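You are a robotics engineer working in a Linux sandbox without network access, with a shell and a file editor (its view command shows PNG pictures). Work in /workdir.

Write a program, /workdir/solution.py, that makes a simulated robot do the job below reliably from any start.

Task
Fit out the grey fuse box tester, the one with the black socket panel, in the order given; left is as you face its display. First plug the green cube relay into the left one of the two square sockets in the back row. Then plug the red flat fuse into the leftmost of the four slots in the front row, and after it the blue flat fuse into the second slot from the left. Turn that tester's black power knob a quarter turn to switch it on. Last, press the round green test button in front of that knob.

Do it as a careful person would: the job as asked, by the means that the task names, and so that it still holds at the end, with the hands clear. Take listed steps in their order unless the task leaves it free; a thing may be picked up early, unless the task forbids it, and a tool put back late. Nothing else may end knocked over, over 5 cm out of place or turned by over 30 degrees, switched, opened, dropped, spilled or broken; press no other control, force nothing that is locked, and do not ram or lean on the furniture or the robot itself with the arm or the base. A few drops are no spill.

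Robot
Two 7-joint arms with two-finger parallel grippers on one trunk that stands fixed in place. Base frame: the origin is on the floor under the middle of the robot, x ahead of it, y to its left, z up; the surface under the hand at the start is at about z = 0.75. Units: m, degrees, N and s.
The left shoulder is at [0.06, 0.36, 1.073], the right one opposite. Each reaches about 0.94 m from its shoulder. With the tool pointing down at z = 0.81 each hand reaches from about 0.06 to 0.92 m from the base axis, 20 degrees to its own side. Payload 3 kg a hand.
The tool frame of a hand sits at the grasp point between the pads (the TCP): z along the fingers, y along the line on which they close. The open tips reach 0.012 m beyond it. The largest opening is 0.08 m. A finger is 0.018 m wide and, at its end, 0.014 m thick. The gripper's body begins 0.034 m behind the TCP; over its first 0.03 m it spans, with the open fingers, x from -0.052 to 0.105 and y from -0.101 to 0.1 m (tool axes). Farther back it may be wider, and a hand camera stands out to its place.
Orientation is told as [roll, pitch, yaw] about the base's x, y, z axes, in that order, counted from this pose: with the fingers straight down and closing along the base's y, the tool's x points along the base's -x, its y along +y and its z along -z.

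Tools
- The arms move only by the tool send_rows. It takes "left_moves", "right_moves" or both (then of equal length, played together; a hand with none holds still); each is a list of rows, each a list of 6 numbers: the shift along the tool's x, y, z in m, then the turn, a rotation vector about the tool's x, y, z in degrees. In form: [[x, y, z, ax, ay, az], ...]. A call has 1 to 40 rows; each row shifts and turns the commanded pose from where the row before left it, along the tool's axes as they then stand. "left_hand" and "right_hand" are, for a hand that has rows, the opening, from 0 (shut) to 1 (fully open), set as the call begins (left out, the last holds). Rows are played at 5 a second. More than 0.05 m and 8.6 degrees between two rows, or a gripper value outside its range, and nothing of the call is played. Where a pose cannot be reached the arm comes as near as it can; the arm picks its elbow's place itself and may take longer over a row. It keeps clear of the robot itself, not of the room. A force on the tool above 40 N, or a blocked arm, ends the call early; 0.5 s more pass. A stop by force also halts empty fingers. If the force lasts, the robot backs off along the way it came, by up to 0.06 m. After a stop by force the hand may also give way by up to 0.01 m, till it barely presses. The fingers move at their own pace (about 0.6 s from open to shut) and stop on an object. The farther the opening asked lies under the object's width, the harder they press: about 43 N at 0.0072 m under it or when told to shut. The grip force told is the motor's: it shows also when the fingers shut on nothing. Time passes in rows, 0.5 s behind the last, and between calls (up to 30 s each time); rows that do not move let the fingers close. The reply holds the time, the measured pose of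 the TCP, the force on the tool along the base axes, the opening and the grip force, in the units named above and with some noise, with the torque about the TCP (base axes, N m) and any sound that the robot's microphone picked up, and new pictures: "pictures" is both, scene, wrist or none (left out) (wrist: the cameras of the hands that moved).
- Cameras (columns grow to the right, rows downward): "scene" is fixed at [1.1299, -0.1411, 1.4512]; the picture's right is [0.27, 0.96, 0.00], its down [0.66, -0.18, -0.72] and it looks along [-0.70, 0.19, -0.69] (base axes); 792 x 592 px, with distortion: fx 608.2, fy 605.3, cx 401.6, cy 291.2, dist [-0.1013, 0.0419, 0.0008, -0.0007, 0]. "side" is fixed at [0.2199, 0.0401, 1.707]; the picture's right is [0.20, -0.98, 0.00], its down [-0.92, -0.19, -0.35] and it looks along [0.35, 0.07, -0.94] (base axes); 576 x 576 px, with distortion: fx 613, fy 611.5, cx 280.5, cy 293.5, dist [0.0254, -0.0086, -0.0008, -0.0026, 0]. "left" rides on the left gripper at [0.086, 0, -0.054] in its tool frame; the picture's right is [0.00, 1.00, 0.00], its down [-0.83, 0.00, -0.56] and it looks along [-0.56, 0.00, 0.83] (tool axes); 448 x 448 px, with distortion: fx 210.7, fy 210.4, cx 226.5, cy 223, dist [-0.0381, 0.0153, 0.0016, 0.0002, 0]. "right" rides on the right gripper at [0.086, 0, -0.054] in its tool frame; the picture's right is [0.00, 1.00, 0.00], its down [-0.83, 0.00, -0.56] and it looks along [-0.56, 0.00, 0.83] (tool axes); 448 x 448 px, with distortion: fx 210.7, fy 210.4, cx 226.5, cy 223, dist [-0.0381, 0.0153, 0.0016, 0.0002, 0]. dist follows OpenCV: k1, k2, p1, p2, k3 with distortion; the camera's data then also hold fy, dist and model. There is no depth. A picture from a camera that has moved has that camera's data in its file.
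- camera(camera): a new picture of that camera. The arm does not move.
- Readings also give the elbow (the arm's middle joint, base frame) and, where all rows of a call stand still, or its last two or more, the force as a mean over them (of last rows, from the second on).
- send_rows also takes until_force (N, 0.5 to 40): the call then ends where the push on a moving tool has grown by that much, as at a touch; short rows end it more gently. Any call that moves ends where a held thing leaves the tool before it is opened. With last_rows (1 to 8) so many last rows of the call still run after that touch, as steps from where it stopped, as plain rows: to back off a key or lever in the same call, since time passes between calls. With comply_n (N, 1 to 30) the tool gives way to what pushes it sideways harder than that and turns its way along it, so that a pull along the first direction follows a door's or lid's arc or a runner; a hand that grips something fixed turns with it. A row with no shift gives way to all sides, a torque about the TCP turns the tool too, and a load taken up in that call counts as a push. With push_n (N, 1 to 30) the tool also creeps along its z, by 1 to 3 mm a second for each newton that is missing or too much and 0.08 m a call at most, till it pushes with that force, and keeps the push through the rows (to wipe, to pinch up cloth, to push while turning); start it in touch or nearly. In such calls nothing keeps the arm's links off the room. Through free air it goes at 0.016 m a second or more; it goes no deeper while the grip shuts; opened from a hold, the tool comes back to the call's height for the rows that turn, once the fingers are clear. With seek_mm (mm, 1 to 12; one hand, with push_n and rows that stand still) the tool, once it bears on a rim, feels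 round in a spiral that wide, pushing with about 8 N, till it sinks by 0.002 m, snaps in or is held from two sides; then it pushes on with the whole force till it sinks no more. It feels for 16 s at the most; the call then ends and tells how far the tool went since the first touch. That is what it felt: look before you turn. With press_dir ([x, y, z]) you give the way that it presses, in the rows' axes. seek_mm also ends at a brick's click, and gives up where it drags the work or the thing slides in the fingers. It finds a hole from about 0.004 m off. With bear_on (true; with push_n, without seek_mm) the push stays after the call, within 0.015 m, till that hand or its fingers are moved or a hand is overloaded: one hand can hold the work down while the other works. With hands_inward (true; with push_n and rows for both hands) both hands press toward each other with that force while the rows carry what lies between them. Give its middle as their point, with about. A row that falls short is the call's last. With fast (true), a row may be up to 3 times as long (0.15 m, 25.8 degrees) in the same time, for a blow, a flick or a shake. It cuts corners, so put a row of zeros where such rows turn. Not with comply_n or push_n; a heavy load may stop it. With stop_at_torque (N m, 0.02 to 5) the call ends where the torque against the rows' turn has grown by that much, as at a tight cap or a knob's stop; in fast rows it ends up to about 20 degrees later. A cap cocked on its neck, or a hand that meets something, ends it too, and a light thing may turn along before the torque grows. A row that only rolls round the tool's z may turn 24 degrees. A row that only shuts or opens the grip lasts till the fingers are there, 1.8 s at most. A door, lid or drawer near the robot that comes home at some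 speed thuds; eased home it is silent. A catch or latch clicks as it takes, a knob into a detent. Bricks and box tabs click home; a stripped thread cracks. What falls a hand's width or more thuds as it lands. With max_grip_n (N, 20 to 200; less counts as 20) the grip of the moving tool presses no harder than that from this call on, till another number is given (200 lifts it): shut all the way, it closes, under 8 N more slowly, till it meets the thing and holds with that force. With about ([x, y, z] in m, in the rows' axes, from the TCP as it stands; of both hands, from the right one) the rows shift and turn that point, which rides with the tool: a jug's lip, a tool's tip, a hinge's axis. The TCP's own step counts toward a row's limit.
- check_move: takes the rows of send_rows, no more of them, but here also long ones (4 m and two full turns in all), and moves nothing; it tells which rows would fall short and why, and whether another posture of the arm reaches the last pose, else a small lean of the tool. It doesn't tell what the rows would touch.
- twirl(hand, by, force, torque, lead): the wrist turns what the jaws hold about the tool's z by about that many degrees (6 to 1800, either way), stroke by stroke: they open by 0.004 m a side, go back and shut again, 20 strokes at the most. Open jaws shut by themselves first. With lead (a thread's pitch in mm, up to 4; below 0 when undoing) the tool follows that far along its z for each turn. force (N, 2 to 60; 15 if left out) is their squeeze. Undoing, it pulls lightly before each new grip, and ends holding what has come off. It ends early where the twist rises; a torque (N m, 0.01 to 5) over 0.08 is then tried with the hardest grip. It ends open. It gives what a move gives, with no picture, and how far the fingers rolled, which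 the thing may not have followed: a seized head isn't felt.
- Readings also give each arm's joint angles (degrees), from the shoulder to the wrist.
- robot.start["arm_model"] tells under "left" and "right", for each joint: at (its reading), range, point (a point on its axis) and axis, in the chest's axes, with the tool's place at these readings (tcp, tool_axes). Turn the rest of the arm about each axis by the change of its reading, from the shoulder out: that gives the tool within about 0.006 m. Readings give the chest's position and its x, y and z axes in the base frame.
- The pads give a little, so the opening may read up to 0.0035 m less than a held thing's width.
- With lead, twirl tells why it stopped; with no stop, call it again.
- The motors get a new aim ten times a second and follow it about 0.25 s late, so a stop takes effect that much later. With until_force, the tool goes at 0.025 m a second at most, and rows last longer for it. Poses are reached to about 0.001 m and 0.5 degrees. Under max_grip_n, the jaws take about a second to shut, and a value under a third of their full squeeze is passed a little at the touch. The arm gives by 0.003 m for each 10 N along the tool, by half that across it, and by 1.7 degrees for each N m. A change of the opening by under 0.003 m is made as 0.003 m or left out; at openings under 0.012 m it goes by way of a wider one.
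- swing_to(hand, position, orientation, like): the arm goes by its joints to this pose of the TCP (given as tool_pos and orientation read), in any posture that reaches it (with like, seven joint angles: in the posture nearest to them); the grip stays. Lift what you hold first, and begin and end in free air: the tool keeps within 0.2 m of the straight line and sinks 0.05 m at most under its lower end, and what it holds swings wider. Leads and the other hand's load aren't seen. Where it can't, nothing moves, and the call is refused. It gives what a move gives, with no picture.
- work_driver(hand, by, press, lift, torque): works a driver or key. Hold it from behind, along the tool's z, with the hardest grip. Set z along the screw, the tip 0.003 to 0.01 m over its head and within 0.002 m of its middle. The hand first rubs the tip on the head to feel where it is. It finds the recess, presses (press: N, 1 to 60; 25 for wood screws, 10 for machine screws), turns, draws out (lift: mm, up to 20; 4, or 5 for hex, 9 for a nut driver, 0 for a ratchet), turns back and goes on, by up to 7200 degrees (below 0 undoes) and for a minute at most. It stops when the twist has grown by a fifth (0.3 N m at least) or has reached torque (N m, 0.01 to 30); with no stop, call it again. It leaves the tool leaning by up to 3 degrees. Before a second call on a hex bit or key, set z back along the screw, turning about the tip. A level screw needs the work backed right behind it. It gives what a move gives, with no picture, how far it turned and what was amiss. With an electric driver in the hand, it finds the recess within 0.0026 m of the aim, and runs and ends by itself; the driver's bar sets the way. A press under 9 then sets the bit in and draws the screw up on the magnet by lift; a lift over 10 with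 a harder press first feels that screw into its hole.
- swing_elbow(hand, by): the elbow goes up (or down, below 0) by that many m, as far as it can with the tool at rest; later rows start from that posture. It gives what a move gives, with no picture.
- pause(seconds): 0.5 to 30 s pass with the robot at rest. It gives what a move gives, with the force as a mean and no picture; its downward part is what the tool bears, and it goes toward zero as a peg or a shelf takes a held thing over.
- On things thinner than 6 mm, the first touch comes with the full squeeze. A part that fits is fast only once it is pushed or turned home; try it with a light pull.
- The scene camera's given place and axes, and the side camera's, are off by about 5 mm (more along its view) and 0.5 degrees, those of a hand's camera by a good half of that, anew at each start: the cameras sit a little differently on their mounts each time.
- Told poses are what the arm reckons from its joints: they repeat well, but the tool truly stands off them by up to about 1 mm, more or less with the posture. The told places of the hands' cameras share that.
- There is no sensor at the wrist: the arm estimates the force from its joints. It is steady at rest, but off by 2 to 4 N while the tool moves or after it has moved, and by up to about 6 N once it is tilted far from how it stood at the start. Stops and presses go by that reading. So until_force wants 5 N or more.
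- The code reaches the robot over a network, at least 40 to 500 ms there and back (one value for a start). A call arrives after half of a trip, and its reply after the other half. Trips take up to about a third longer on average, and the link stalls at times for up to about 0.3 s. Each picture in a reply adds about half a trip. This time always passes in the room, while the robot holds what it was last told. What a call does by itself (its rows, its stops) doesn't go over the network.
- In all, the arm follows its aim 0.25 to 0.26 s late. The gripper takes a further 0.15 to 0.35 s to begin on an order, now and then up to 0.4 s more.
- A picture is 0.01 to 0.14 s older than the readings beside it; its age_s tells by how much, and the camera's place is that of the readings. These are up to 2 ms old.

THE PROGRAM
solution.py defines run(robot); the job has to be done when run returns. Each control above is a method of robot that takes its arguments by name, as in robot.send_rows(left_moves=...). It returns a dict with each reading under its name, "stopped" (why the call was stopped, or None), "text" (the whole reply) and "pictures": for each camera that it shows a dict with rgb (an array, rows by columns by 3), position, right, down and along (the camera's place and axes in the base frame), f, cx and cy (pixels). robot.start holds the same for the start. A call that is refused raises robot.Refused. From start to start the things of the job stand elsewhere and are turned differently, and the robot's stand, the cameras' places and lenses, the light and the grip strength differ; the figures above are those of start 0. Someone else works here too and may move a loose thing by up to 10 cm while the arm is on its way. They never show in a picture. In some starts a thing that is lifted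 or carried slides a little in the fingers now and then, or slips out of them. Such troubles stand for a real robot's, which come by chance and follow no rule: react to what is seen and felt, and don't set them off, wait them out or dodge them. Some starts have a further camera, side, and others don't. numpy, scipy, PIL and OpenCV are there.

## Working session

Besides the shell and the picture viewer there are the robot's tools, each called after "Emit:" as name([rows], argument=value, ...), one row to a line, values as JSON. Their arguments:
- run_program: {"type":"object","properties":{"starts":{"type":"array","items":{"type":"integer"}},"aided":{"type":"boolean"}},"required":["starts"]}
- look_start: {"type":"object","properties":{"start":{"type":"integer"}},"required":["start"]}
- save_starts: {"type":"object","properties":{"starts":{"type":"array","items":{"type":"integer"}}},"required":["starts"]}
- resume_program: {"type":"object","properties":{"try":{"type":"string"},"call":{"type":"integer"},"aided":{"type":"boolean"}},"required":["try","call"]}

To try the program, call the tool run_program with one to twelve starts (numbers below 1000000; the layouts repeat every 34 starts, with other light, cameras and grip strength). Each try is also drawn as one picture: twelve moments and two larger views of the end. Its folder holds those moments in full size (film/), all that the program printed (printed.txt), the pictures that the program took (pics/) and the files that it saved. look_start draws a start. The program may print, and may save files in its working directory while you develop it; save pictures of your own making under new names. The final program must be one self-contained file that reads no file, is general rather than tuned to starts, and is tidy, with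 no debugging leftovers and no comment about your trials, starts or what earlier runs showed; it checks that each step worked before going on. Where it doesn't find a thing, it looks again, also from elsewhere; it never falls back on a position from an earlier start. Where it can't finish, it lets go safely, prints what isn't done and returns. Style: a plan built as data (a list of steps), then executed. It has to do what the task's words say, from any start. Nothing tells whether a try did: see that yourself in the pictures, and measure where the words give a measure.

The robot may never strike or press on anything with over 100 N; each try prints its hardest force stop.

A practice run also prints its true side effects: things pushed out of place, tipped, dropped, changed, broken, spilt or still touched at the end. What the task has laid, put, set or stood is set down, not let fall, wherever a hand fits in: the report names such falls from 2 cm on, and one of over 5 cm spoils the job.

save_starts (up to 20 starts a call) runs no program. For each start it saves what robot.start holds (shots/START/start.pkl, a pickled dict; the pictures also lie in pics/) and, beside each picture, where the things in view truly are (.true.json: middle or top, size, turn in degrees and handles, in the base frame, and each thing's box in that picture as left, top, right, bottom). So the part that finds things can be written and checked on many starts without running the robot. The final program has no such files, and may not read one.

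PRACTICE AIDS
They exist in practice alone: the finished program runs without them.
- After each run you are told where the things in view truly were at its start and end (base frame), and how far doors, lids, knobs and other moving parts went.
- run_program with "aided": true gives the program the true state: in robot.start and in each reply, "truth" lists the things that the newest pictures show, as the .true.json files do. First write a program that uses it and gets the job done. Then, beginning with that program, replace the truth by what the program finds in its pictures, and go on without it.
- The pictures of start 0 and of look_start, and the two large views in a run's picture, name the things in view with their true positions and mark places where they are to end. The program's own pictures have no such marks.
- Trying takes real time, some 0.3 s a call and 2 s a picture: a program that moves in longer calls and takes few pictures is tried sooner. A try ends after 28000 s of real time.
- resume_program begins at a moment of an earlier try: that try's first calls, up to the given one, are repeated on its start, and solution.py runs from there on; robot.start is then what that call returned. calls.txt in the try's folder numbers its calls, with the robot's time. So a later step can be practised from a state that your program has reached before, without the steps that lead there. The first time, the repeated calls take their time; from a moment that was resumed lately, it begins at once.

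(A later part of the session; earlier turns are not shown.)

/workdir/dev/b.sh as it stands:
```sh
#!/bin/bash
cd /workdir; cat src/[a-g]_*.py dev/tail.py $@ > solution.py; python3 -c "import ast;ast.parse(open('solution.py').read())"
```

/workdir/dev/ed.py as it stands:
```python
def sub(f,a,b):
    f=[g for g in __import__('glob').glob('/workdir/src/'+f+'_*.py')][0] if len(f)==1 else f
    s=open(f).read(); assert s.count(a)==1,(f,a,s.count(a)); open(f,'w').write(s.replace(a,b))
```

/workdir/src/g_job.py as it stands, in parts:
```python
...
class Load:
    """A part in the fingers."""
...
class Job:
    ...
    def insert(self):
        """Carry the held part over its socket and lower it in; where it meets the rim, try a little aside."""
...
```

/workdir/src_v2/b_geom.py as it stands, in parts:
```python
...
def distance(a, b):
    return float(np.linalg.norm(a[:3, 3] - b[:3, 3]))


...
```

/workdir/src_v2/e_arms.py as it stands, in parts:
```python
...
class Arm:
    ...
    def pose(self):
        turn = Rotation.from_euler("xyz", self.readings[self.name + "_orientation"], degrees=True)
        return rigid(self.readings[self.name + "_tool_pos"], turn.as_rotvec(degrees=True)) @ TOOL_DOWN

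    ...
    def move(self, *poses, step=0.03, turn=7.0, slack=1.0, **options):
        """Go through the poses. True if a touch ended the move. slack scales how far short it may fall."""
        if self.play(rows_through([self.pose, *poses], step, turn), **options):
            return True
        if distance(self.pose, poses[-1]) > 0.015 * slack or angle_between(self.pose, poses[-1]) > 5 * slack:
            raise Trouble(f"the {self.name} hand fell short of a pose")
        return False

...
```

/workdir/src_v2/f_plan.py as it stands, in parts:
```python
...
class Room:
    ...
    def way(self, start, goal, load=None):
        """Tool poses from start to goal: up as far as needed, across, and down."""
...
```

```bash
cd /workdir && cat src/b_geom.py src/c_view.py src/d_parts.py; sed -n 112,136p src/g_job.py
```

```text
# ---------------------------------------------------------------- geometry

TOOL_DOWN = np.diag([-1.0, 1.0, -1.0, 1.0])
CORNERS = np.array(list(itertools.product((-1.0, 1.0), repeat=3)))


def rigid(shift=(0, 0, 0), turn=(0, 0, 0)):
    """The pose with this origin and this rotation vector."""
    pose = np.eye(4)
    pose[:3, :3] = Rotation.from_rotvec(np.array(turn, float), degrees=True).as_matrix()
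    pose[:3, 3] = shift
    return pose


def yawed(angle):
    return rigid(turn=(0, 0, angle))


def tool(place, yaw=0.0, tilt=0.0):
    """A tool pose: fingers down, tilted (over 0 lifts the camera side), then turned about the vertical."""
    return rigid(place) @ yawed(yaw) @ rigid(turn=(0, tilt, 0)) @ TOOL_DOWN


def raised(pose, height):
    return rigid((0, 0, height)) @ pose


def nudged(pose, change, axes):
    """The pose shifted and turned about its own origin; change holds both, along the given axes."""
    moved = rigid(pose[:3, 3] + axes[:3, :3] @ change[:3], axes[:3, :3] @ change[3:])
    moved[:3, :3] = moved[:3, :3] @ pose[:3, :3]
    return moved


def lattice(xs, ys, zs):
    return np.array(list(itertools.product(xs, ys, zs)), float)


def apply(pose, points):
    return np.asarray(points, float) @ pose[:3, :3].T + pose[:3, 3]


def inv(pose):
    return np.linalg.inv(pose)


def difference(a, b):
    """Shift and rotation vector from pose a to pose b, in a's axes."""
    d = inv(a) @ b
    return np.r_[d[:3, 3], Rotation.from_matrix(d[:3, :3]).as_rotvec(degrees=True)]


def distance(a, b):
    return float(np.linalg.norm(a[:3, 3] - b[:3, 3]))


def angle_between(a, b):
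    return float(np.linalg.norm(difference(a, b)[3:]))


# ---------------------------------------------------------------- pictures

class View:
    """A picture with its camera. A hand camera's place is corrected by the mount found for it."""

    def __init__(self, picture, mount=None):
        self.rgb = np.asarray(picture["rgb"], np.float32)
        self.grey = gaussian_filter(self.rgb.mean(axis=2), 0.5)
        self.told = np.eye(4)
        self.told[:3] = np.array([picture[k] for k in ("right", "down", "along", "position")]).T
        self.pose = self.told if mount is None else self.told @ mount
        self.focal = np.array([picture["f"], picture.get("fy", picture["f"])])
        self.centre = np.array([picture["cx"], picture["cy"]])
        self.dist = np.array(picture.get("dist", np.zeros(5)), float)

    def project(self, points, pose=None):
        """Pixels of base-frame points; those outside the lens's field get a far-off pixel."""
        local = apply(inv(self.pose if pose is None else pose), points)
        x, y = (local[..., i] / np.maximum(local[..., 2], 1e-4) for i in (0, 1))
        k1, k2, p1, p2, k3 = self.dist
        r = x * x + y * y
        radial = 1 + r * (k1 + r * (k2 + r * k3))
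        bent = np.stack([x * radial + 2 * p1 * x * y + p2 * (r + 2 * x * x),
                         y * radial + 2 * p2 * x * y + p1 * (r + 2 * y * y)], axis=-1)
        return np.where((r < 3)[..., None], bent * self.focal + self.centre, -1e3)

    def unproject(self, pixels):
        """Where the rays through these pixels meet the camera's plane z = 1."""
        flat = (np.asarray(pixels, float).reshape(-1, 1, 2) - self.centre) / self.focal
        return cv2.undistortPoints(flat, np.eye(3), self.dist).reshape(-1, 2)

    def on_level(self, pixel, z):
        ray = self.pose[:3, :3] @ np.r_[self.unproject(pixel)[0], 1.0]
        return self.pose[:3, 3] + ray * (z - self.pose[2, 3]) / min(ray[2], -1e-3)

    def inside(self, pixels, margin=2):
        return ((pixels >= margin) & (pixels <= np.array(self.grey.shape[::-1]) - 1 - margin)).all(axis=-1)

    def sample(self, image, points):
        pixels = self.project(points).astype(np.float32)
        return cv2.remap(image, pixels[..., 0], pixels[..., 1], cv2.INTER_LINEAR)


def spot_tester(view, z):
    """Best match of the black panel and its white labels on the level z: (score, tester pose)."""
    cell, half = 0.003, 230
    steps = cell * np.arange(-half, half + 1)
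    middle = np.array([0.65, 0.0, z])
    grid = np.stack([*np.meshgrid(steps, steps, indexing="ij"), np.zeros((len(steps),) * 2)], axis=-1)
    level = np.sqrt(view.sample(view.grey, grid + middle))
    xs, ys = np.arange(PANEL[0] - 0.009, PANEL[1], cell), np.arange(PANEL[2] - 0.015, PANEL[3], cell)
    x, y = np.meshgrid(xs, ys, indexing="ij")
    pattern = 0.6 * ((x < PANEL[0]) | (y < PANEL[2]))
    for lx, ly in LABELS:
        pattern[(abs(x - lx) < LABEL_HALF[0]) & (abs(y - ly) < LABEL_HALF[1])] = 1.0
    pattern = gaussian_filter(pattern, 0.8).astype(np.float32)
    grain = np.random.default_rng(0).random(level.shape, np.float32)    # blank areas must match nothing

    def match(yaw):
        turned = cv2.warpAffine(level, cv2.getRotationMatrix2D((half, half), -yaw, 1), level.shape) + grain
        _, score, _, (col, row) = cv2.minMaxLoc(cv2.matchTemplate(turned, pattern, cv2.TM_CCOEFF_NORMED))
        return score, yaw, rigid(middle) @ yawed(yaw) @ rigid((steps[row] - xs[0], steps[col] - ys[0], 0))

    _, rough, _ = max((match(yaw) for yaw in range(-60, 61, 5)), key=lambda m: m[0])
    score, _, pose = max((match(rough + d) for d in range(-3, 4)), key=lambda m: m[0])
    return score, pose


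def label_rims():
    """Points on the labels' rims and the outward directions there, in the tester's frame."""
    rim = [((s, t), (s, 0, 0)) for s in (-1, 1) for t in np.linspace(-0.8, 0.8, 7)]
    rim += [((t, s), (0, s, 0)) for s in (-1, 1) for t in (-0.4, 0, 0.4)]
    points = [(*(np.multiply(at, LABEL_HALF) + label), LABEL_Z) for label in LABELS for at, _ in rim]
    return np.array(points), np.array([out for _ in LABELS for _, out in rim], float)


RIM_POINTS, RIM_OUT = label_rims()


def find_rims(view, camera, tester, reach):
    """The white-to-black steps within reach pixels of the expected rims: (pixels, normals, found)."""
    def pixels(points):
        return view.project(apply(tester, points), camera)

    start = pixels(RIM_POINTS)
    normal = (pixels(RIM_POINTS + 1e-3 * np.cross(RIM_OUT, (0, 0, 1))) - start)[:, ::-1] * (1, -1)
    normal *= np.sign(((pixels(RIM_POINTS + 1e-3 * RIM_OUT) - start) * normal).sum(axis=1))[:, None]
    normal /= np.maximum(np.linalg.norm(normal, axis=1), 1e-9)[:, None]
    steps = np.arange(-reach, reach + 0.01, 0.25)
    line = start[:, None] + steps[None, :, None] * normal[:, None]
    profile = map_coordinates(view.grey, [line[..., 1], line[..., 0]], order=3, mode="nearest")
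    fall = profile[:, :-2] - profile[:, 2:]
    peak = fall.argmax(axis=1)
    found = (peak > 0) & (peak < fall.shape[1] - 1) & view.inside(start, 5)
    found &= fall.max(axis=1) > max(6.0, 0.4 * np.percentile(fall.max(axis=1), 80))
    peak = np.clip(peak, 1, fall.shape[1] - 2)
    a, b, c = (fall[np.arange(len(peak)), peak + d] for d in (-1, 0, 1))
    offset = steps[peak + 1] + 0.125 * (a - c) / np.minimum(a - 2 * b + c, -1e-6)
    return start + offset[:, None] * normal, normal, found


def fit_labels(views, mount, tester, mount_doubt, tester_doubt, reaches):
    """Adjust a hand camera's mount and the tester's pose till the labels' rims match the views.

    The doubts are (metres, degrees). Returns the mount, the tester and the share of rim points matched.
    """
    doubt = np.r_[np.repeat(mount_doubt, 3), np.repeat(tester_doubt, (3, 1)), 0.0003]

    def poses(x):
        d = x * doubt
        return mount @ rigid(d[:3], d[3:6]), tester @ rigid(d[6:9], (0, 0, d[9]))

    def misses(x, rims):
        m, t = poses(x)
        points = apply(t, RIM_POINTS + x[10] * doubt[10] * RIM_OUT)
        return np.concatenate([((v.project(points, v.told @ m) - at) * normal).sum(axis=1)[found]
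                               for v, (at, normal, found) in zip(views, rims)])

    x = np.zeros(11)
    for reach in reaches:
        m, t = poses(x)
        rims = [find_rims(v, v.told @ m, t, reach) for v in views]
        x = least_squares(lambda x: np.r_[soften(misses(x, rims), reach / 4), 0.7 * x], x).x
    return (*poses(x), float((abs(misses(x, rims)) < 0.7).sum()) / (len(RIM_POINTS) * len(views)))


def soften(misses, scale):
    """Residuals whose squares grow only slowly beyond scale, so that outliers count little."""
    return np.sign(misses) * scale * np.sqrt(np.log1p((misses / scale) ** 2))


def pointer_in(view, tester):
    """The direction of the white line on the black knob, in the tester's frame."""
    line = lattice(np.linspace(0.003, 0.014, 23), (0,), (0,))

    def contrast(yaw, aside):
        frame = tester @ rigid(KNOB) @ yawed(yaw)
        strips = apply(frame, [line + (0, aside + y, 0) for y in (0, 0.002, -0.002)])
        middle, *flanks = view.sample(view.grey, strips)
        return np.mean(middle - np.maximum(*flanks))

    lines = itertools.product(range(KNOB_ON - 15, KNOB_ON + 106, 2), np.linspace(-0.0025, 0.0025, 21))
    return max(lines, key=lambda at: contrast(*at))[0]


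def display_in(view, tester):
    """Which spots of the display are lit."""
    x, y0, y1, z0, z1 = DISPLAY
    spots = lattice((x,), np.arange(y0, y1, 0.001), np.arange(z0, z1, 0.001))
    brightness = view.sample(view.grey, apply(tester, spots)[None])[0]
    return brightness > np.median(brightness) + 80


# ---------------------------------------------------------------- parts in pictures

def tint(view, colour):
    """How far that colour's channel stands above the other two, pixel by pixel."""
    return cv2.GaussianBlur(view.rgb @ np.float32([1 if c == colour else -0.5 for c in ("red", "green", "blue")]),
                            (0, 0), 0.7)


def patches(view, colour):
    """Contours of the patches of that colour."""
    red, green, blue = np.moveaxis(cv2.GaussianBlur(view.rgb, (0, 0), 0.6), 2, 0)
    own, rival = {"red": (red, np.maximum(blue, 2 * green - blue)),     # orange isn't red
                  "green": (green, np.maximum(red, blue)),
                  "blue": (blue, np.maximum(red, green))}[colour]
    mask = cv2.morphologyEx(np.uint8(own - rival > 0.2 * own + 10), cv2.MORPH_CLOSE, np.ones((3, 3)))
    contours, _ = cv2.findContours(mask, cv2.RETR_EXTERNAL, cv2.CHAIN_APPROX_NONE)
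    return [c for c in contours if cv2.contourArea(c) >= 15]


def hull_area(pixels):
    return cv2.contourArea(cv2.convexHull(np.float32(pixels).reshape(-1, 2)))


def middle_of(contour):
    moments = cv2.moments(cv2.convexHull(contour))
    return np.array([moments["m10"], moments["m01"]]) / moments["m00"]


def usual_area(view, part, place):
    """About how many pixels the part covers when it rests there."""
    flat = np.sort(part.half)[::-1]
    return np.mean([hull_area(view.project(apply(rigid(place) @ yawed(a), CORNERS * flat))) for a in (0, 45, 90)])


def patch_at(view, part, place, reach):
    """The patch of the part's colour and about its size that lies nearest to a place, or None."""
    pixel, area = view.project(place), usual_area(view, part, place)
    reach *= view.focal[0] / np.linalg.norm(place - view.pose[:3, 3])
    near = [(np.linalg.norm(middle_of(c) - pixel), c) for c in patches(view, part.colour)
            if 0.2 * area < hull_area(c) < 2.5 * area]
    return min((n for n in near if n[0] < reach), key=lambda n: n[0], default=(0, None))[1]


class Outline:
    """The rim of a patch, found to a fraction of a pixel and freed of the lens's distortion."""

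    def __init__(self, view, contour, colour):
        self.view = view
        self.middle = view.unproject(middle_of(contour))[0]
        hull = cv2.convexHull(contour, clockwise=False)[:, 0].astype(float)
        along = np.r_[0, np.cumsum(np.linalg.norm(np.roll(hull, -1, axis=0) - hull, axis=1))]
        at = np.linspace(0, along[-1], 80, endpoint=False)
        rim = np.c_[tuple(np.interp(at, along, np.r_[c, c[0]]) for c in hull.T)]
        normal = (np.roll(rim, -1, axis=0) - np.roll(rim, 1, axis=0))[:, ::-1] * (1, -1)
        normal /= np.maximum(np.linalg.norm(normal, axis=1), 1e-9)[:, None]
        steps = np.arange(-2.5, 2.6, 0.25)
        line = rim[:, None] + steps[None, :, None] * normal[:, None]
        profile = map_coordinates(tint(view, colour), [line[..., 1], line[..., 0]], order=1, mode="nearest")
        change = profile[:, :-4] - profile[:, 4:]
        weight = np.maximum(change - 0.6 * change.max(axis=1, keepdims=True), 1e-6)
        edge = rim + normal * (weight @ steps[2:-2] / weight.sum(axis=1))[:, None]
        real = np.array([abs(cv2.pointPolygonTest(contour, tuple(p), True)) < 2 for p in rim])
        self.points = view.unproject(edge)[real & view.inside(rim)]

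    def misses(self, part, pose):
        """How many pixels each rim point lies outside the part's silhouette at that pose."""
        local = apply(inv(self.view.pose) @ pose, CORNERS * (np.array(part.half) - EDGE_RADIUS))
        depth = np.maximum(local[:, 2], 1e-3)
        flat = local[:, :2] / depth[:, None]
        order = cv2.convexHull(np.float32(flat), clockwise=False, returnPoints=False)[:, 0]
        corner = flat[order]
        side = np.roll(corner, -1, axis=0) - corner
        length = np.maximum((side ** 2).sum(axis=1), 1e-18)
        offset = self.points[:, None] - corner
        share = np.clip((offset * side).sum(axis=-1) / length, 0, 1)
        gap = np.linalg.norm(offset - share[..., None] * side, axis=-1).min(axis=1)
        outside = (offset[..., 0] * side[:, 1] - offset[..., 1] * side[:, 0] > 0).any(axis=1)
        return (np.where(outside, gap, -gap) - EDGE_RADIUS / depth.mean()) * self.view.focal[0]

    def match(self, part, pose):
        """The share of the rim that lies on the part's silhouette."""
        return float((abs(self.misses(part, pose)) < 1.3).sum()) / max(len(self.points), 50)


def fit_part(part, outlines, guess, doubt, axes=np.eye(4)):
    """The pose near guess that suits the outlines best, and its cost.

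    doubt tells how far the guess may be off: three shifts and three turns, along the given axes.
    """
    def residuals(x, scale):
        at = nudged(guess, x * doubt, axes)
        return np.concatenate([soften(o.misses(part, at), scale) for o in outlines] + [0.7 * x])

    x = np.zeros(6)
    for scale in (3.0, 0.7):
        result = least_squares(residuals, x, args=(scale,), ftol=1e-4, xtol=1e-4, max_nfev=25)
        x = result.x
    return nudged(guess, x * doubt, axes), result.cost


def slid_by(view, part, pose, reach=22):
    """How far the part stands off that pose, across the camera's ray, and how well its shape matches there."""
    corners = view.project(apply(pose, CORNERS * (np.array(part.half) - EDGE_RADIUS / 2)))
    low, high = np.int32(corners.min(axis=0)) - 4, np.int32(corners.max(axis=0)) + 6
    shape = np.zeros((high - low)[::-1], np.uint8)
    cv2.fillConvexPoly(shape, cv2.convexHull(np.int32(16 * (corners - low))), 255, cv2.LINE_AA, 4)
    around = np.pad(np.sqrt(np.maximum(tint(view, part.colour), 0)), reach)
    around = around[low[1]:high[1] + 2 * reach, low[0]:high[0] + 2 * reach]
    _, score, _, at = cv2.minMaxLoc(cv2.matchTemplate(around, np.float32(shape), cv2.TM_CCOEFF_NORMED))
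    pixel = view.project(pose[:3, 3])
    before, after = view.unproject([pixel, pixel + at - reach])
    return view.pose[:3, :2] @ (after - before) * apply(inv(view.pose), pose[:3, 3])[2], score


def crossing(outlines):
    """The point nearest to the rays through the outlines' middles."""
    rays = [o.view.pose[:3, :3] @ np.r_[o.middle, 1.0] for o in outlines]
    across = [np.eye(3) - np.outer(r, r) / (r @ r) for r in rays]
    return np.linalg.lstsq(sum(across), sum(a @ o.view.pose[:3, 3] for a, o in zip(across, outlines)), rcond=None)[0]


def body_pose(part, outlines):
    """The pose of the part's body from two or more outlines; which way the pins point is left open."""
    place = rigid(crossing(outlines))
    if part is RELAY:
        level = [yawed(a) for a in (0, 30, 60)]
    else:
        level = [yawed(a) @ rigid(turn=t) for t in ((0, 90, 0), (90, 0, 0), (0, 0, 0)) for a in (0, 45, 90, 135)]
    best = min((fit_part(part, outlines, place @ s, (0.01, 0.01, 0.01, 1, 1, 40)) for s in level), key=lambda f: f[1])
    if min(o.match(part, best[0]) for o in outlines) > 0.8:
        return best[0]
    askew = [rigid(turn=t) for t in Rotation.random(12, random_state=0).as_rotvec(degrees=True)]
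    free = min((fit_part(part, outlines, s, (0.01, 0.01, 0.01, 40, 40, 40))
                for s in [best[0]] + [place @ a for a in askew]), key=lambda f: f[1])
    return free[0] if free[1] < 0.6 * best[1] else best[0]


def pin_box(part):
    """The corners of the space that the pins take."""
    return CORNERS * (*part.half[:2], part.pins / 2) - (0, 0, part.half[2] + part.pins / 2)


def pin_texture(part, pose, views):
    """How much the hue varies where the pins would show beside the body. Shadows and glare count little."""
    found = []
    for view in views:
        mask = np.zeros(view.grey.shape, np.uint8)
        for corners, value in ((pin_box(part), 1), (CORNERS * (np.array(part.half) + 0.0025), 0)):
            cv2.fillConvexPoly(mask, cv2.convexHull(np.int32(np.round(view.project(apply(pose, corners))))), value)
        hue = np.log(cv2.GaussianBlur(view.rgb, (0, 0), 1.1) + 20)
        hue -= 0.96 * hue.mean(axis=2, keepdims=True)
        found.extend(np.linalg.norm(np.concatenate(np.gradient(hue, axis=(0, 1)), axis=2)[mask > 0], axis=1))
    return float(np.sum(found)) / (len(found) + 60)
            if score > 0.65:
                self.room = Room(pose)
                return
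        raise Trouble("the tester is not to be seen")

    def calibrate(self):
        """Find how the working hand's camera sits and where exactly the tester stands, from its labels."""
        side = 1 if self.arm.name == "left" else -1
        aim = apply(self.room.tester, (-0.075, -0.055 + 0.02 * side, 0))
        views = [self.go_look(aim, [(yaw * side, tilt - d) for d in (0, 10, 20)], span)
                 for yaw, tilt, span in ((-65, 5, 0.19), (0, -20, 0.17), (0, 24, 0.19), (65, 5, 0.19))]
        views = [view for view in views if view]
        if len(views) < 3:
            raise Trouble(f"the {self.arm.name} hand can't get to look at the tester")
        spots = [spot_tester(view, self.room.tester[2, 3]) for view in views]
        shifts = [difference(self.room.tester, pose) for score, pose in spots if score > 0.7] or [np.zeros(6)]
        for shift in (np.mean(shifts, axis=0), np.zeros(6), *shifts):
            mount, tester, share = fit_labels(views, np.eye(4), self.room.tester @ rigid(shift[:3], shift[3:]),
                                              (0.003, 0.4), (0.01, 2.0), (8, 6, 4, 3, 2))
            if share > 0.8:
                self.arm.mount, self.room.tester = mount, tester
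                return
        raise Trouble("the tester's labels are not where they should be")

    def tester_in(self, view):
```

```bash
cd /workdir && python3 - <<'E'
import sys; sys.path.insert(0,'dev')
from ed import sub
sub('e', '''        """Go slowly toward a pose. True if something was touched on the way."""
        return self.move(pose, step=step, until_force=force, **options)
''', '''        """Go slowly toward a pose. True if something is in the way.

        The force is only an estimate, so a touch counts once it has been felt twice in the same place.
        """
        for tries in range(5):
            before = self.pose
            if not self.move(pose, step=step, until_force=force, **options):
                return False
            if tries and distance(self.pose, before) < 0.0015:
                break
        return True
''')
sub('g', '''        self.load = Load(part, held, transfer)
''', '''        self.load, self.blocked = Load(part, held, transfer), []
''')
E
dev/b.sh; grep -n "feel(" src/*.py
```

```text
src/e_arms.py:83:    def feel(self, pose, force=6, step=0.004, **options):
src/g_job.py:288:        touched = arm.feel(raised(grasp, 0.004)) or arm.feel(raised(grasp, -0.0055 * transfer.on_floor), step=0.0012)
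src/g_job.py:323:        self.arm.feel(raised(self.arm.pose, place[2, 3] - 0.012 - self.arm.pose[2, 3]), step=0.002, slack=4)
src/g_job.py:329:        self.arm.feel(raised(target, -0.005), step=0.002)
src/g_job.py:420:        if arm.feel(self.knob_grip(first)) and distance(arm.pose, self.knob_grip(first)) > 0.003:
src/g_job.py:433:        arm.feel(self.knob_grip(last, back=0.02, side=0.017), force=10, step=0.0007)
src/g_job.py:454:            arm.feel(raised(touch, -depth), force=30, step=0.001)
```

Emit:
run_program(starts=[1897,2110,2216,2322,2428,2534], aided=true)

```text
start 1897: the program ran to its end; ended at 308 s after 193 calls; force stops 0; side effects: none; picture: runs/026_start1897/film.png
truly, at the start (base frame, m): cube relay middle [0.577, 0.209, 0.768], turned 158.0 degrees; fuse box tester horn relay socket top [0.772, 0.06, 0.79], turned -90.0 degrees; flat-pin fuse middle [0.5, 0.033, 0.754], turned 180.0 degrees; fuse box tester ten-amp slot top [0.695, 0.088, 0.79], turned -90.0 degrees; flat-pin fuse middle [0.5, -0.087, 0.754], turned 180.0 degrees; fuse box tester fifteen-amp slot top [0.695, 0.033, 0.79], turned -90.0 degrees; fuse box tester power switch middle [0.79, -0.165, 0.793], turned to 0.0 degrees (shut 0.0, open 90.0); fuse box tester test button middle [0.695, -0.165, 0.786], slid to -0.0 (shut 0.0, open 0.005)
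truly, at the end (base frame, m): cube relay middle [0.771, 0.059, 0.808], turned -180.0 degrees; fuse box tester horn relay socket top [0.772, 0.06, 0.79], turned -90.0 degrees; flat-pin fuse middle [0.697, 0.087, 0.807], turned -90.0 degrees; fuse box tester ten-amp slot top [0.695, 0.088, 0.79], turned -90.0 degrees; flat-pin fuse middle [0.697, 0.033, 0.807], turned -90.0 degrees; fuse box tester fifteen-amp slot top [0.695, 0.033, 0.79], turned -90.0 degrees; fuse box tester power switch middle [0.79, -0.165, 0.793], turned to 90.0 degrees (shut 0.0, open 90.0); fuse box tester test button middle [0.695, -0.165, 0.786], slid to -0.0 (shut 0.0, open 0.005); taping machine winding ring middle [0.56, -0.701, 0.834], turned to -0.0 degrees (shut 0.0, open 360.0); taping machine hood middle [0.561, -0.751, 0.873], turned to -0.0 degrees (shut 0.0, open 85.0); taping machine carriage middle [0.616, -0.701, 0.825], slid to 0.0 (shut 0.0, open 0.098); continuity tester test button middle [0.695, 0.535, 0.791], slid to -0.0 (shut 0.0, open 0.005); wire bundle middle [0.67, -0.48, 0.758], turned -179.0 degrees; wire bundle middle [0.67, -0.43, 0.758], turned 179.0 degrees; wire bundle middle [0.67, -0.53, 0.758], turned -179.0 degrees
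truly, parts that move: fuse box tester power switch turns from 0 (shut) to 90 (open) degrees: 0 at the start, 0 to 90 on the way, 90 at the end; fuse box tester test button slides from 0 (shut) to 5 (open) mm: -0 at the start, -0 to 5 on the way, -0 at the end; taping machine hood turns from 0 (shut) to 85 (open) degrees: -0 at the start, -0 to -0 on the way, -0 at the end; taping machine carriage slides from 0 (shut) to 98 (open) mm: 0 at the start, 0 to 0 on the way, 0 at the end; fuse box tester fifteen-amp contact slides from 0 (shut) to 2 (open) mm: -0 at the start, -0 to 2 on the way, 2 at the end; fuse box tester twenty-amp contact slides from 0 (shut) to 2 (open) mm: -0 at the start, -0 to -0 on the way, -0 at the end; fuse box tester ten-amp contact slides from 0 (shut) to 2 (open) mm: -0 at the start, -0 to 2 on the way, 2 at the end; fuse box tester thirty-amp contact slides from 0 (shut) to 2 (open) mm: -0 at the start, -0 to -0 on the way, -0 at the end

start 2110: the program ran to its end; ended at 281 s after 191 calls; force stops 0; side effects: none; picture: runs/026_start2110/film.png
truly, at the start (base frame, m): cube relay middle [0.6, 0.385, 0.768], turned -176.0 degrees; fuse box tester horn relay socket top [0.722, 0.11, 0.79], turned -90.0 degrees; flat-pin fuse middle [0.45, 0.083, 0.754], turned -180.0 degrees; fuse box tester ten-amp slot top [0.645, 0.138, 0.79], turned -90.0 degrees; flat-pin fuse middle [0.45, -0.037, 0.754], turned -180.0 degrees; fuse box tester fifteen-amp slot top [0.645, 0.083, 0.79], turned -90.0 degrees; fuse box tester power switch middle [0.74, -0.115, 0.793], turned to 0.0 degrees (shut 0.0, open 90.0); fuse box tester test button middle [0.645, -0.115, 0.786], slid to -0.0 (shut 0.0, open 0.005); flat-pin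 fuse middle [0.705, -0.236, 0.754], turned -74.0 degrees
truly, at the end (base frame, m): cube relay middle [0.721, 0.11, 0.808], turned -180.0 degrees; fuse box tester horn relay socket top [0.722, 0.11, 0.79], turned -90.0 degrees; flat-pin fuse middle [0.646, 0.138, 0.807], turned -89.0 degrees; fuse box tester ten-amp slot top [0.645, 0.138, 0.79], turned -90.0 degrees; flat-pin fuse middle [0.647, 0.083, 0.807], turned -90.0 degrees; fuse box tester fifteen-amp slot top [0.645, 0.083, 0.79], turned -90.0 degrees; fuse box tester power switch middle [0.74, -0.115, 0.793], turned to 90.0 degrees (shut 0.0, open 90.0); fuse box tester test button middle [0.645, -0.115, 0.786], slid to -0.0 (shut 0.0, open 0.005); taping machine winding ring middle [0.51, -0.651, 0.834], turned to -0.0 degrees (shut 0.0, open 360.0); taping machine hood middle [0.511, -0.701, 0.873], turned to -0.0 degrees (shut 0.0, open 85.0); taping machine carriage middle [0.566, -0.651, 0.825], slid to 0.0 (shut 0.0, open 0.098); wire bundle middle [0.62, -0.48, 0.758], turned -179.0 degrees; continuity tester test button middle [0.645, 0.585, 0.791], slid to -0.0 (shut 0.0, open 0.005); wire bundle middle [0.62, -0.43, 0.758], turned -179.0 degrees; wire bundle middle [0.62, -0.38, 0.758], turned 179.0 degrees; continuity tester power switch middle [0.74, 0.585, 0.798], turned to 0.0 degrees (shut 0.0, open 90.0)
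truly, parts that move: fuse box tester power switch turns from 0 (shut) to 90 (open) degrees: 0 at the start, 0 to 90 on the way, 90 at the end; fuse box tester test button slides from 0 (shut) to 5 (open) mm: -0 at the start, -0 to 5 on the way, -0 at the end; taping machine hood turns from 0 (shut) to 85 (open) degrees: -0 at the start, -0 to -0 on the way, -0 at the end; fuse box tester fifteen-amp contact slides from 0 (shut) to 2 (open) mm: -0 at the start, -0 to 2 on the way, 2 at the end; fuse box tester twenty-amp contact slides from 0 (shut) to 2 (open) mm: -0 at the start, -0 to -0 on the way, -0 at the end; fuse box tester ten-amp contact slides from 0 (shut) to 2 (open) mm: -0 at the start, -0 to 2 on the way, 2 at the end; fuse box tester thirty-amp contact slides from 0 (shut) to 2 (open) mm: -0 at the start, -0 to -0 on the way, -0 at the end; continuity tester test button slides from 0 (shut) to 5 (open) mm: -0 at the start, -0 to -0 on the way, -0 at the end

start 2216: the program ran to its end; ended at 296 s after 191 calls; force stops 0; side effects: none; picture: runs/026_start2216/film.png
truly, at the start (base frame, m): cube relay middle [0.688, 0.222, 0.768], turned 29.0 degrees; fuse box tester horn relay socket top [0.722, 0.11, 0.79], turned -90.0 degrees; flat-pin fuse middle [0.45, 0.083, 0.754], turned 180.0 degrees; fuse box tester ten-amp slot top [0.645, 0.138, 0.79], turned -90.0 degrees; flat-pin fuse middle [0.45, -0.037, 0.754], turned 180.0 degrees; fuse box tester fifteen-amp slot top [0.645, 0.083, 0.79], turned -90.0 degrees; fuse box tester power switch middle [0.74, -0.115, 0.793], turned to 0.0 degrees (shut 0.0, open 90.0); fuse box tester test button middle [0.645, -0.115, 0.786], slid to -0.0 (shut 0.0, open 0.005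); wire bundle middle [0.62, -0.38, 0.758], turned 179.0 degrees; flat-pin fuse middle [0.705, -0.236, 0.754], turned -74.0 degrees; flat-pin fuse middle [0.704, -0.298, 0.754], turned -104.0 degrees; wire bundle middle [0.62, -0.43, 0.758], turned -179.0 degrees; flat-pin fuse middle [0.754, -0.288, 0.754], turned -76.0 degrees; flat-pin fuse middle [0.755, -0.252, 0.754], turned -106.0 degrees; wire bundle middle [0.62, -0.48, 0.758], turned -179.0 degrees; cube relay middle [0.85, -0.242, 0.768], turned -179.0 degrees
truly, at the end (base frame, m): cube relay middle [0.722, 0.109, 0.808], turned 0.0 degrees; fuse box tester horn relay socket top [0.722, 0.11, 0.79], turned -90.0 degrees; flat-pin fuse middle [0.647, 0.138, 0.807], turned -90.0 degrees; fuse box tester ten-amp slot top [0.645, 0.138, 0.79], turned -90.0 degrees; flat-pin fuse middle [0.647, 0.083, 0.807], turned -90.0 degrees; fuse box tester fifteen-amp slot top [0.645, 0.083, 0.79], turned -90.0 degrees; fuse box tester power switch middle [0.74, -0.115, 0.793], turned to 90.0 degrees (shut 0.0, open 90.0); fuse box tester test button middle [0.645, -0.115, 0.786], slid to -0.0 (shut 0.0, open 0.005); taping machine winding ring middle [0.51, -0.651, 0.834], turned to -0.0 degrees (shut 0.0, open 360.0); taping machine hood middle [0.511, -0.701, 0.873], turned to -0.0 degrees (shut 0.0, open 85.0); taping machine carriage middle [0.566, -0.651, 0.825], slid to 0.0 (shut 0.0, open 0.098); wire bundle middle [0.62, -0.48, 0.758], turned -179.0 degrees; continuity tester test button middle [0.645, 0.585, 0.791], slid to -0.0 (shut 0.0, open 0.005); wire bundle middle [0.62, -0.43, 0.758], turned -179.0 degrees; wire bundle middle [0.62, -0.38, 0.758], turned 179.0 degrees; continuity tester power switch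 middle [0.74, 0.585, 0.798], turned to 0.0 degrees (shut 0.0, open 90.0)
truly, parts that move: fuse box tester power switch turns from 0 (shut) to 90 (open) degrees: 0 at the start, 0 to 90 on the way, 90 at the end; fuse box tester test button slides from 0 (shut) to 5 (open) mm: -0 at the start, -0 to 5 on the way, -0 at the end; taping machine winding ring turns from 0 (shut) to 360 (open) degrees: -0 at the start, -0 to -0 on the way, -0 at the end; taping machine hood turns from 0 (shut) to 85 (open) degrees: -0 at the start, -0 to -0 on the way, -0 at the end; taping machine carriage slides from 0 (shut) to 98 (open) mm: 0 at the start, 0 to 0 on the way, 0 at the end; fuse box tester fifteen-amp contact slides from 0 (shut) to 2 (open) mm: -0 at the start, -0 to 2 on the way, 2 at the end; fuse box tester twenty-amp contact slides from 0 (shut) to 2 (open) mm: -0 at the start, -0 to -0 on the way, -0 at the end; fuse box tester ten-amp contact slides from 0 (shut) to 2 (open) mm: -0 at the start, -0 to 2 on the way, 2 at the end

start 2322: the program ran to its end; ended at 363 s after 238 calls; force stops 0; side effects: none; picture: runs/026_start2322/film.png
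truly, at the start (base frame, m): cube relay middle [0.61, 0.101, 0.768], turned 126.0 degrees; fuse box tester horn relay socket top [0.672, 0.01, 0.79], turned -90.0 degrees; flat-pin fuse middle [0.4, -0.017, 0.754], turned -180.0 degrees; fuse box tester ten-amp slot top [0.595, 0.038, 0.79], turned -90.0 degrees; flat-pin fuse middle [0.4, -0.137, 0.754], turned -180.0 degrees; fuse box tester fifteen-amp slot top [0.595, -0.017, 0.79], turned -90.0 degrees; fuse box tester power switch middle [0.69, -0.215, 0.793], turned to 0.0 degrees (shut 0.0, open 90.0); fuse box tester test button middle [0.595, -0.215, 0.786], slid to -0.0 (shut 0.0, open 0.005); fuse box tester ten-amp contact middle [0.595, 0.038, 0.791], slid to -0.0 (shut 0.0, open 0.002); flat-pin fuse middle [0.655, -0.336, 0.754], turned -74.0 degrees; fuse box tester fifteen-amp contact middle [0.595, -0.017, 0.791], slid to -0.0 (shut 0.0, open 0.002); flat-pin fuse middle [0.655, -0.398, 0.754], turned -103.0 degrees; flat-pin fuse middle [0.705, -0.351, 0.754], turned -106.0 degrees; wire bundle middle [0.57, -0.48, 0.758], turned 179.0 degrees; flat-pin fuse middle [0.704, -0.388, 0.754], turned -76.0 degrees; jumper harness middle [0.85, 0.2, 0.757], turned 179.0 degrees
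truly, at the end (base frame, m): cube relay middle [0.673, 0.009, 0.808], turned 179.0 degrees; fuse box tester horn relay socket top [0.672, 0.01, 0.79], turned -90.0 degrees; flat-pin fuse middle [0.597, 0.039, 0.807], turned -90.0 degrees; fuse box tester ten-amp slot top [0.595, 0.038, 0.79], turned -90.0 degrees; flat-pin fuse middle [0.597, -0.017, 0.807], turned -91.0 degrees; fuse box tester fifteen-amp slot top [0.595, -0.017, 0.79], turned -90.0 degrees; fuse box tester power switch middle [0.69, -0.215, 0.793], turned to 90.0 degrees (shut 0.0, open 90.0); fuse box tester test button middle [0.595, -0.215, 0.786], slid to -0.0 (shut 0.0, open 0.005); continuity tester test button middle [0.595, 0.485, 0.791], slid to -0.0 (shut 0.0, open 0.005); wire bundle middle [0.57, -0.48, 0.758], turned 179.0 degrees; wire bundle middle [0.57, -0.53, 0.758], turned -179.0 degrees; wire bundle middle [0.57, -0.58, 0.758], turned -179.0 degrees; taping machine winding ring middle [0.46, -0.751, 0.834], turned to -0.0 degrees (shut 0.0, open 360.0); taping machine carriage middle [0.516, -0.751, 0.825], slid to 0.0 (shut 0.0, open 0.098); taping machine hood middle [0.461, -0.801, 0.873], turned to -0.0 degrees (shut 0.0, open 85.0); flat-pin fuse middle [0.655, -0.398, 0.754], turned -103.0 degrees
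truly, parts that move: fuse box tester power switch turns from 0 (shut) to 90 (open) degrees: 0 at the start, 0 to 90 on the way, 90 at the end; fuse box tester test button slides from 0 (shut) to 5 (open) mm: -0 at the start, -0 to 5 on the way, -0 at the end; fuse box tester ten-amp contact slides from 0 (shut) to 2 (open) mm: -0 at the start, -0 to 2 on the way, 2 at the end; fuse box tester fifteen-amp contact slides from 0 (shut) to 2 (open) mm: -0 at the start, -0 to 2 on the way, 2 at the end; taping machine winding ring turns from 0 (shut) to 360 (open) degrees: -0 at the start, -0 to -0 on the way, -0 at the end; taping machine carriage slides from 0 (shut) to 98 (open) mm: 0 at the start, 0 to 0 on the way, 0 at the end; taping machine hood turns from 0 (shut) to 85 (open) degrees: -0 at the start, -0 to -0 on the way, -0 at the end; fuse box tester twenty-amp contact slides from 0 (shut) to 2 (open) mm: -0 at the start, -0 to -0 on the way, -0 at the end

start 2428: the program ran to its end; ended at 280 s after 199 calls; force stops 0; side effects: none; picture: runs/026_start2428/film.png
truly, at the start (base frame, m): cube relay middle [0.62, 0.304, 0.768], turned 151.0 degrees; fuse box tester horn relay socket top [0.722, 0.06, 0.79], turned -90.0 degrees; flat-pin fuse middle [0.45, 0.033, 0.754], turned -180.0 degrees; fuse box tester ten-amp slot top [0.645, 0.088, 0.79], turned -90.0 degrees; flat-pin fuse middle [0.45, -0.087, 0.754], turned -180.0 degrees; fuse box tester fifteen-amp slot top [0.645, 0.033, 0.79], turned -90.0 degrees; fuse box tester power switch middle [0.74, -0.165, 0.793], turned to 0.0 degrees (shut 0.0, open 90.0); fuse box tester test button middle [0.645, -0.165, 0.786], slid to -0.0 (shut 0.0, open 0.005); fuse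 box tester ten-amp contact middle [0.645, 0.088, 0.791], slid to -0.0 (shut 0.0, open 0.002); flat-pin fuse middle [0.705, -0.286, 0.754], turned -74.0 degrees; wire bundle middle [0.62, -0.43, 0.758], turned 179.0 degrees; fuse box tester fifteen-amp contact middle [0.645, 0.033, 0.791], slid to -0.0 (shut 0.0, open 0.002); flat-pin fuse middle [0.705, -0.348, 0.754], turned -103.0 degrees; wire bundle middle [0.62, -0.48, 0.758], turned -179.0 degrees; flat-pin fuse middle [0.755, -0.301, 0.754], turned -106.0 degrees; flat-pin fuse middle [0.754, -0.338, 0.754], turned -76.0 degrees
truly, at the end (base frame, m): cube relay middle [0.722, 0.059, 0.808], turned -180.0 degrees; fuse box tester horn relay socket top [0.722, 0.06, 0.79], turned -90.0 degrees; flat-pin fuse middle [0.647, 0.088, 0.807], turned -90.0 degrees; fuse box tester ten-amp slot top [0.645, 0.088, 0.79], turned -90.0 degrees; flat-pin fuse middle [0.643, 0.032, 0.807], turned -90.0 degrees; fuse box tester fifteen-amp slot top [0.645, 0.033, 0.79], turned -90.0 degrees; fuse box tester power switch middle [0.74, -0.165, 0.793], turned to 90.0 degrees (shut 0.0, open 90.0); fuse box tester test button middle [0.645, -0.165, 0.786], slid to -0.0 (shut 0.0, open 0.005); taping machine winding ring middle [0.51, -0.701, 0.834], turned to -0.0 degrees (shut 0.0, open 360.0); taping machine hood middle [0.511, -0.751, 0.873], turned to -0.0 degrees (shut 0.0, open 85.0); continuity tester test button middle [0.645, 0.535, 0.791], slid to -0.0 (shut 0.0, open 0.005); taping machine carriage middle [0.566, -0.701, 0.825], slid to 0.0 (shut 0.0, open 0.098); wire bundle middle [0.62, -0.48, 0.758], turned -179.0 degrees; wire bundle middle [0.62, -0.43, 0.758], turned 179.0 degrees; wire bundle middle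 [0.62, -0.53, 0.758], turned -179.0 degrees; continuity tester probe clamp middle [0.702, 0.715, 0.885], turned to 80.0 degrees (shut 0.0, open 80.0)
truly, parts that move: fuse box tester power switch turns from 0 (shut) to 90 (open) degrees: 0 at the start, 0 to 90 on the way, 90 at the end; fuse box tester test button slides from 0 (shut) to 5 (open) mm: -0 at the start, -0 to 5 on the way, -0 at the end; fuse box tester ten-amp contact slides from 0 (shut) to 2 (open) mm: -0 at the start, -0 to 2 on the way, 2 at the end; fuse box tester fifteen-amp contact slides from 0 (shut) to 2 (open) mm: -0 at the start, -0 to 2 on the way, 2 at the end; taping machine hood turns from 0 (shut) to 85 (open) degrees: -0 at the start, -0 to -0 on the way, -0 at the end; fuse box tester twenty-amp contact slides from 0 (shut) to 2 (open) mm: -0 at the start, -0 to -0 on the way, -0 at the end; fuse box tester thirty-amp contact slides from 0 (shut) to 2 (open) mm: -0 at the start, -0 to -0 on the way, -0 at the end; continuity tester test button slides from 0 (shut) to 5 (open) mm: -0 at the start, -0 to -0 on the way, -0 at the end

start 2534: the program ran to its end; ended at 283 s after 194 calls; force stops 0; side effects: none; picture: runs/026_start2534/film.png
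truly, at the start (base frame, m): cube relay middle [0.704, 0.248, 0.768], turned 33.0 degrees; fuse box tester horn relay socket top [0.772, 0.11, 0.79], turned -90.0 degrees; flat-pin fuse middle [0.5, 0.083, 0.754], turned 180.0 degrees; fuse box tester ten-amp slot top [0.695, 0.138, 0.79], turned -90.0 degrees; flat-pin fuse middle [0.5, -0.037, 0.754], turned 180.0 degrees; fuse box tester fifteen-amp slot top [0.695, 0.083, 0.79], turned -90.0 degrees; fuse box tester power switch middle [0.79, -0.115, 0.793], turned to 0.0 degrees (shut 0.0, open 90.0); fuse box tester test button middle [0.695, -0.115, 0.786], slid to -0.0 (shut 0.0, open 0.005); flat-pin fuse middle [0.755, -0.236, 0.754], turned -74.0 degrees; flat-pin fuse middle [0.754, -0.298, 0.754], turned -104.0 degrees; flat-pin fuse middle [0.805, -0.252, 0.754], turned -106.0 degrees; wire bundle middle [0.67, -0.38, 0.758], turned 179.0 degrees; flat-pin fuse middle [0.804, -0.288, 0.754], turned -76.0 degrees; wire bundle middle [0.67, -0.43, 0.758], turned -179.0 degrees; cube relay middle [0.9, -0.242, 0.768], turned -179.0 degrees; cube relay middle [0.901, -0.3, 0.768], turned -174.0 degrees
truly, at the end (base frame, m): cube relay middle [0.772, 0.11, 0.808], turned 1.0 degrees; fuse box tester horn relay socket top [0.772, 0.11, 0.79], turned -90.0 degrees; flat-pin fuse middle [0.697, 0.138, 0.807], turned -90.0 degrees; fuse box tester ten-amp slot top [0.695, 0.138, 0.79], turned -90.0 degrees; flat-pin fuse middle [0.697, 0.082, 0.807], turned -90.0 degrees; fuse box tester fifteen-amp slot top [0.695, 0.083, 0.79], turned -90.0 degrees; fuse box tester power switch middle [0.79, -0.115, 0.793], turned to 90.0 degrees (shut 0.0, open 90.0); fuse box tester test button middle [0.695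, -0.115, 0.786], slid to -0.0 (shut 0.0, open 0.005); taping machine winding ring middle [0.56, -0.651, 0.834], turned to -0.0 degrees (shut 0.0, open 360.0); taping machine hood middle [0.561, -0.701, 0.873], turned to -0.0 degrees (shut 0.0, open 85.0); taping machine carriage middle [0.616, -0.651, 0.825], slid to 0.0 (shut 0.0, open 0.098); wire bundle middle [0.67, -0.48, 0.758], turned -179.0 degrees; wire bundle middle [0.67, -0.43, 0.758], turned -179.0 degrees; continuity tester test button middle [0.695, 0.585, 0.791], slid to -0.0 (shut 0.0, open 0.005); wire bundle middle [0.67, -0.38, 0.758], turned 179.0 degrees
truly, parts that move: fuse box tester power switch turns from 0 (shut) to 90 (open) degrees: 0 at the start, 0 to 90 on the way, 90 at the end; fuse box tester test button slides from 0 (shut) to 5 (open) mm: -0 at the start, -0 to 5 on the way, -0 at the end; taping machine winding ring turns from 0 (shut) to 360 (open) degrees: -0 at the start, -0 to -0 on the way, -0 at the end; taping machine hood turns from 0 (shut) to 85 (open) degrees: -0 at the start, -0 to -0 on the way, -0 at the end; taping machine carriage slides from 0 (shut) to 98 (open) mm: 0 at the start, 0 to 0 on the way, 0 at the end; continuity tester test button slides from 0 (shut) to 5 (open) mm: -0 at the start, -0 to -0 on the way, -0 at the end; fuse box tester fifteen-amp contact slides from 0 (shut) to 2 (open) mm: -0 at the start, -0 to 2 on the way, 2 at the end; fuse box tester twenty-amp contact slides from 0 (shut) to 2 (open) mm: -0 at the start, -0 to -0 on the way, -0 at the end
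```

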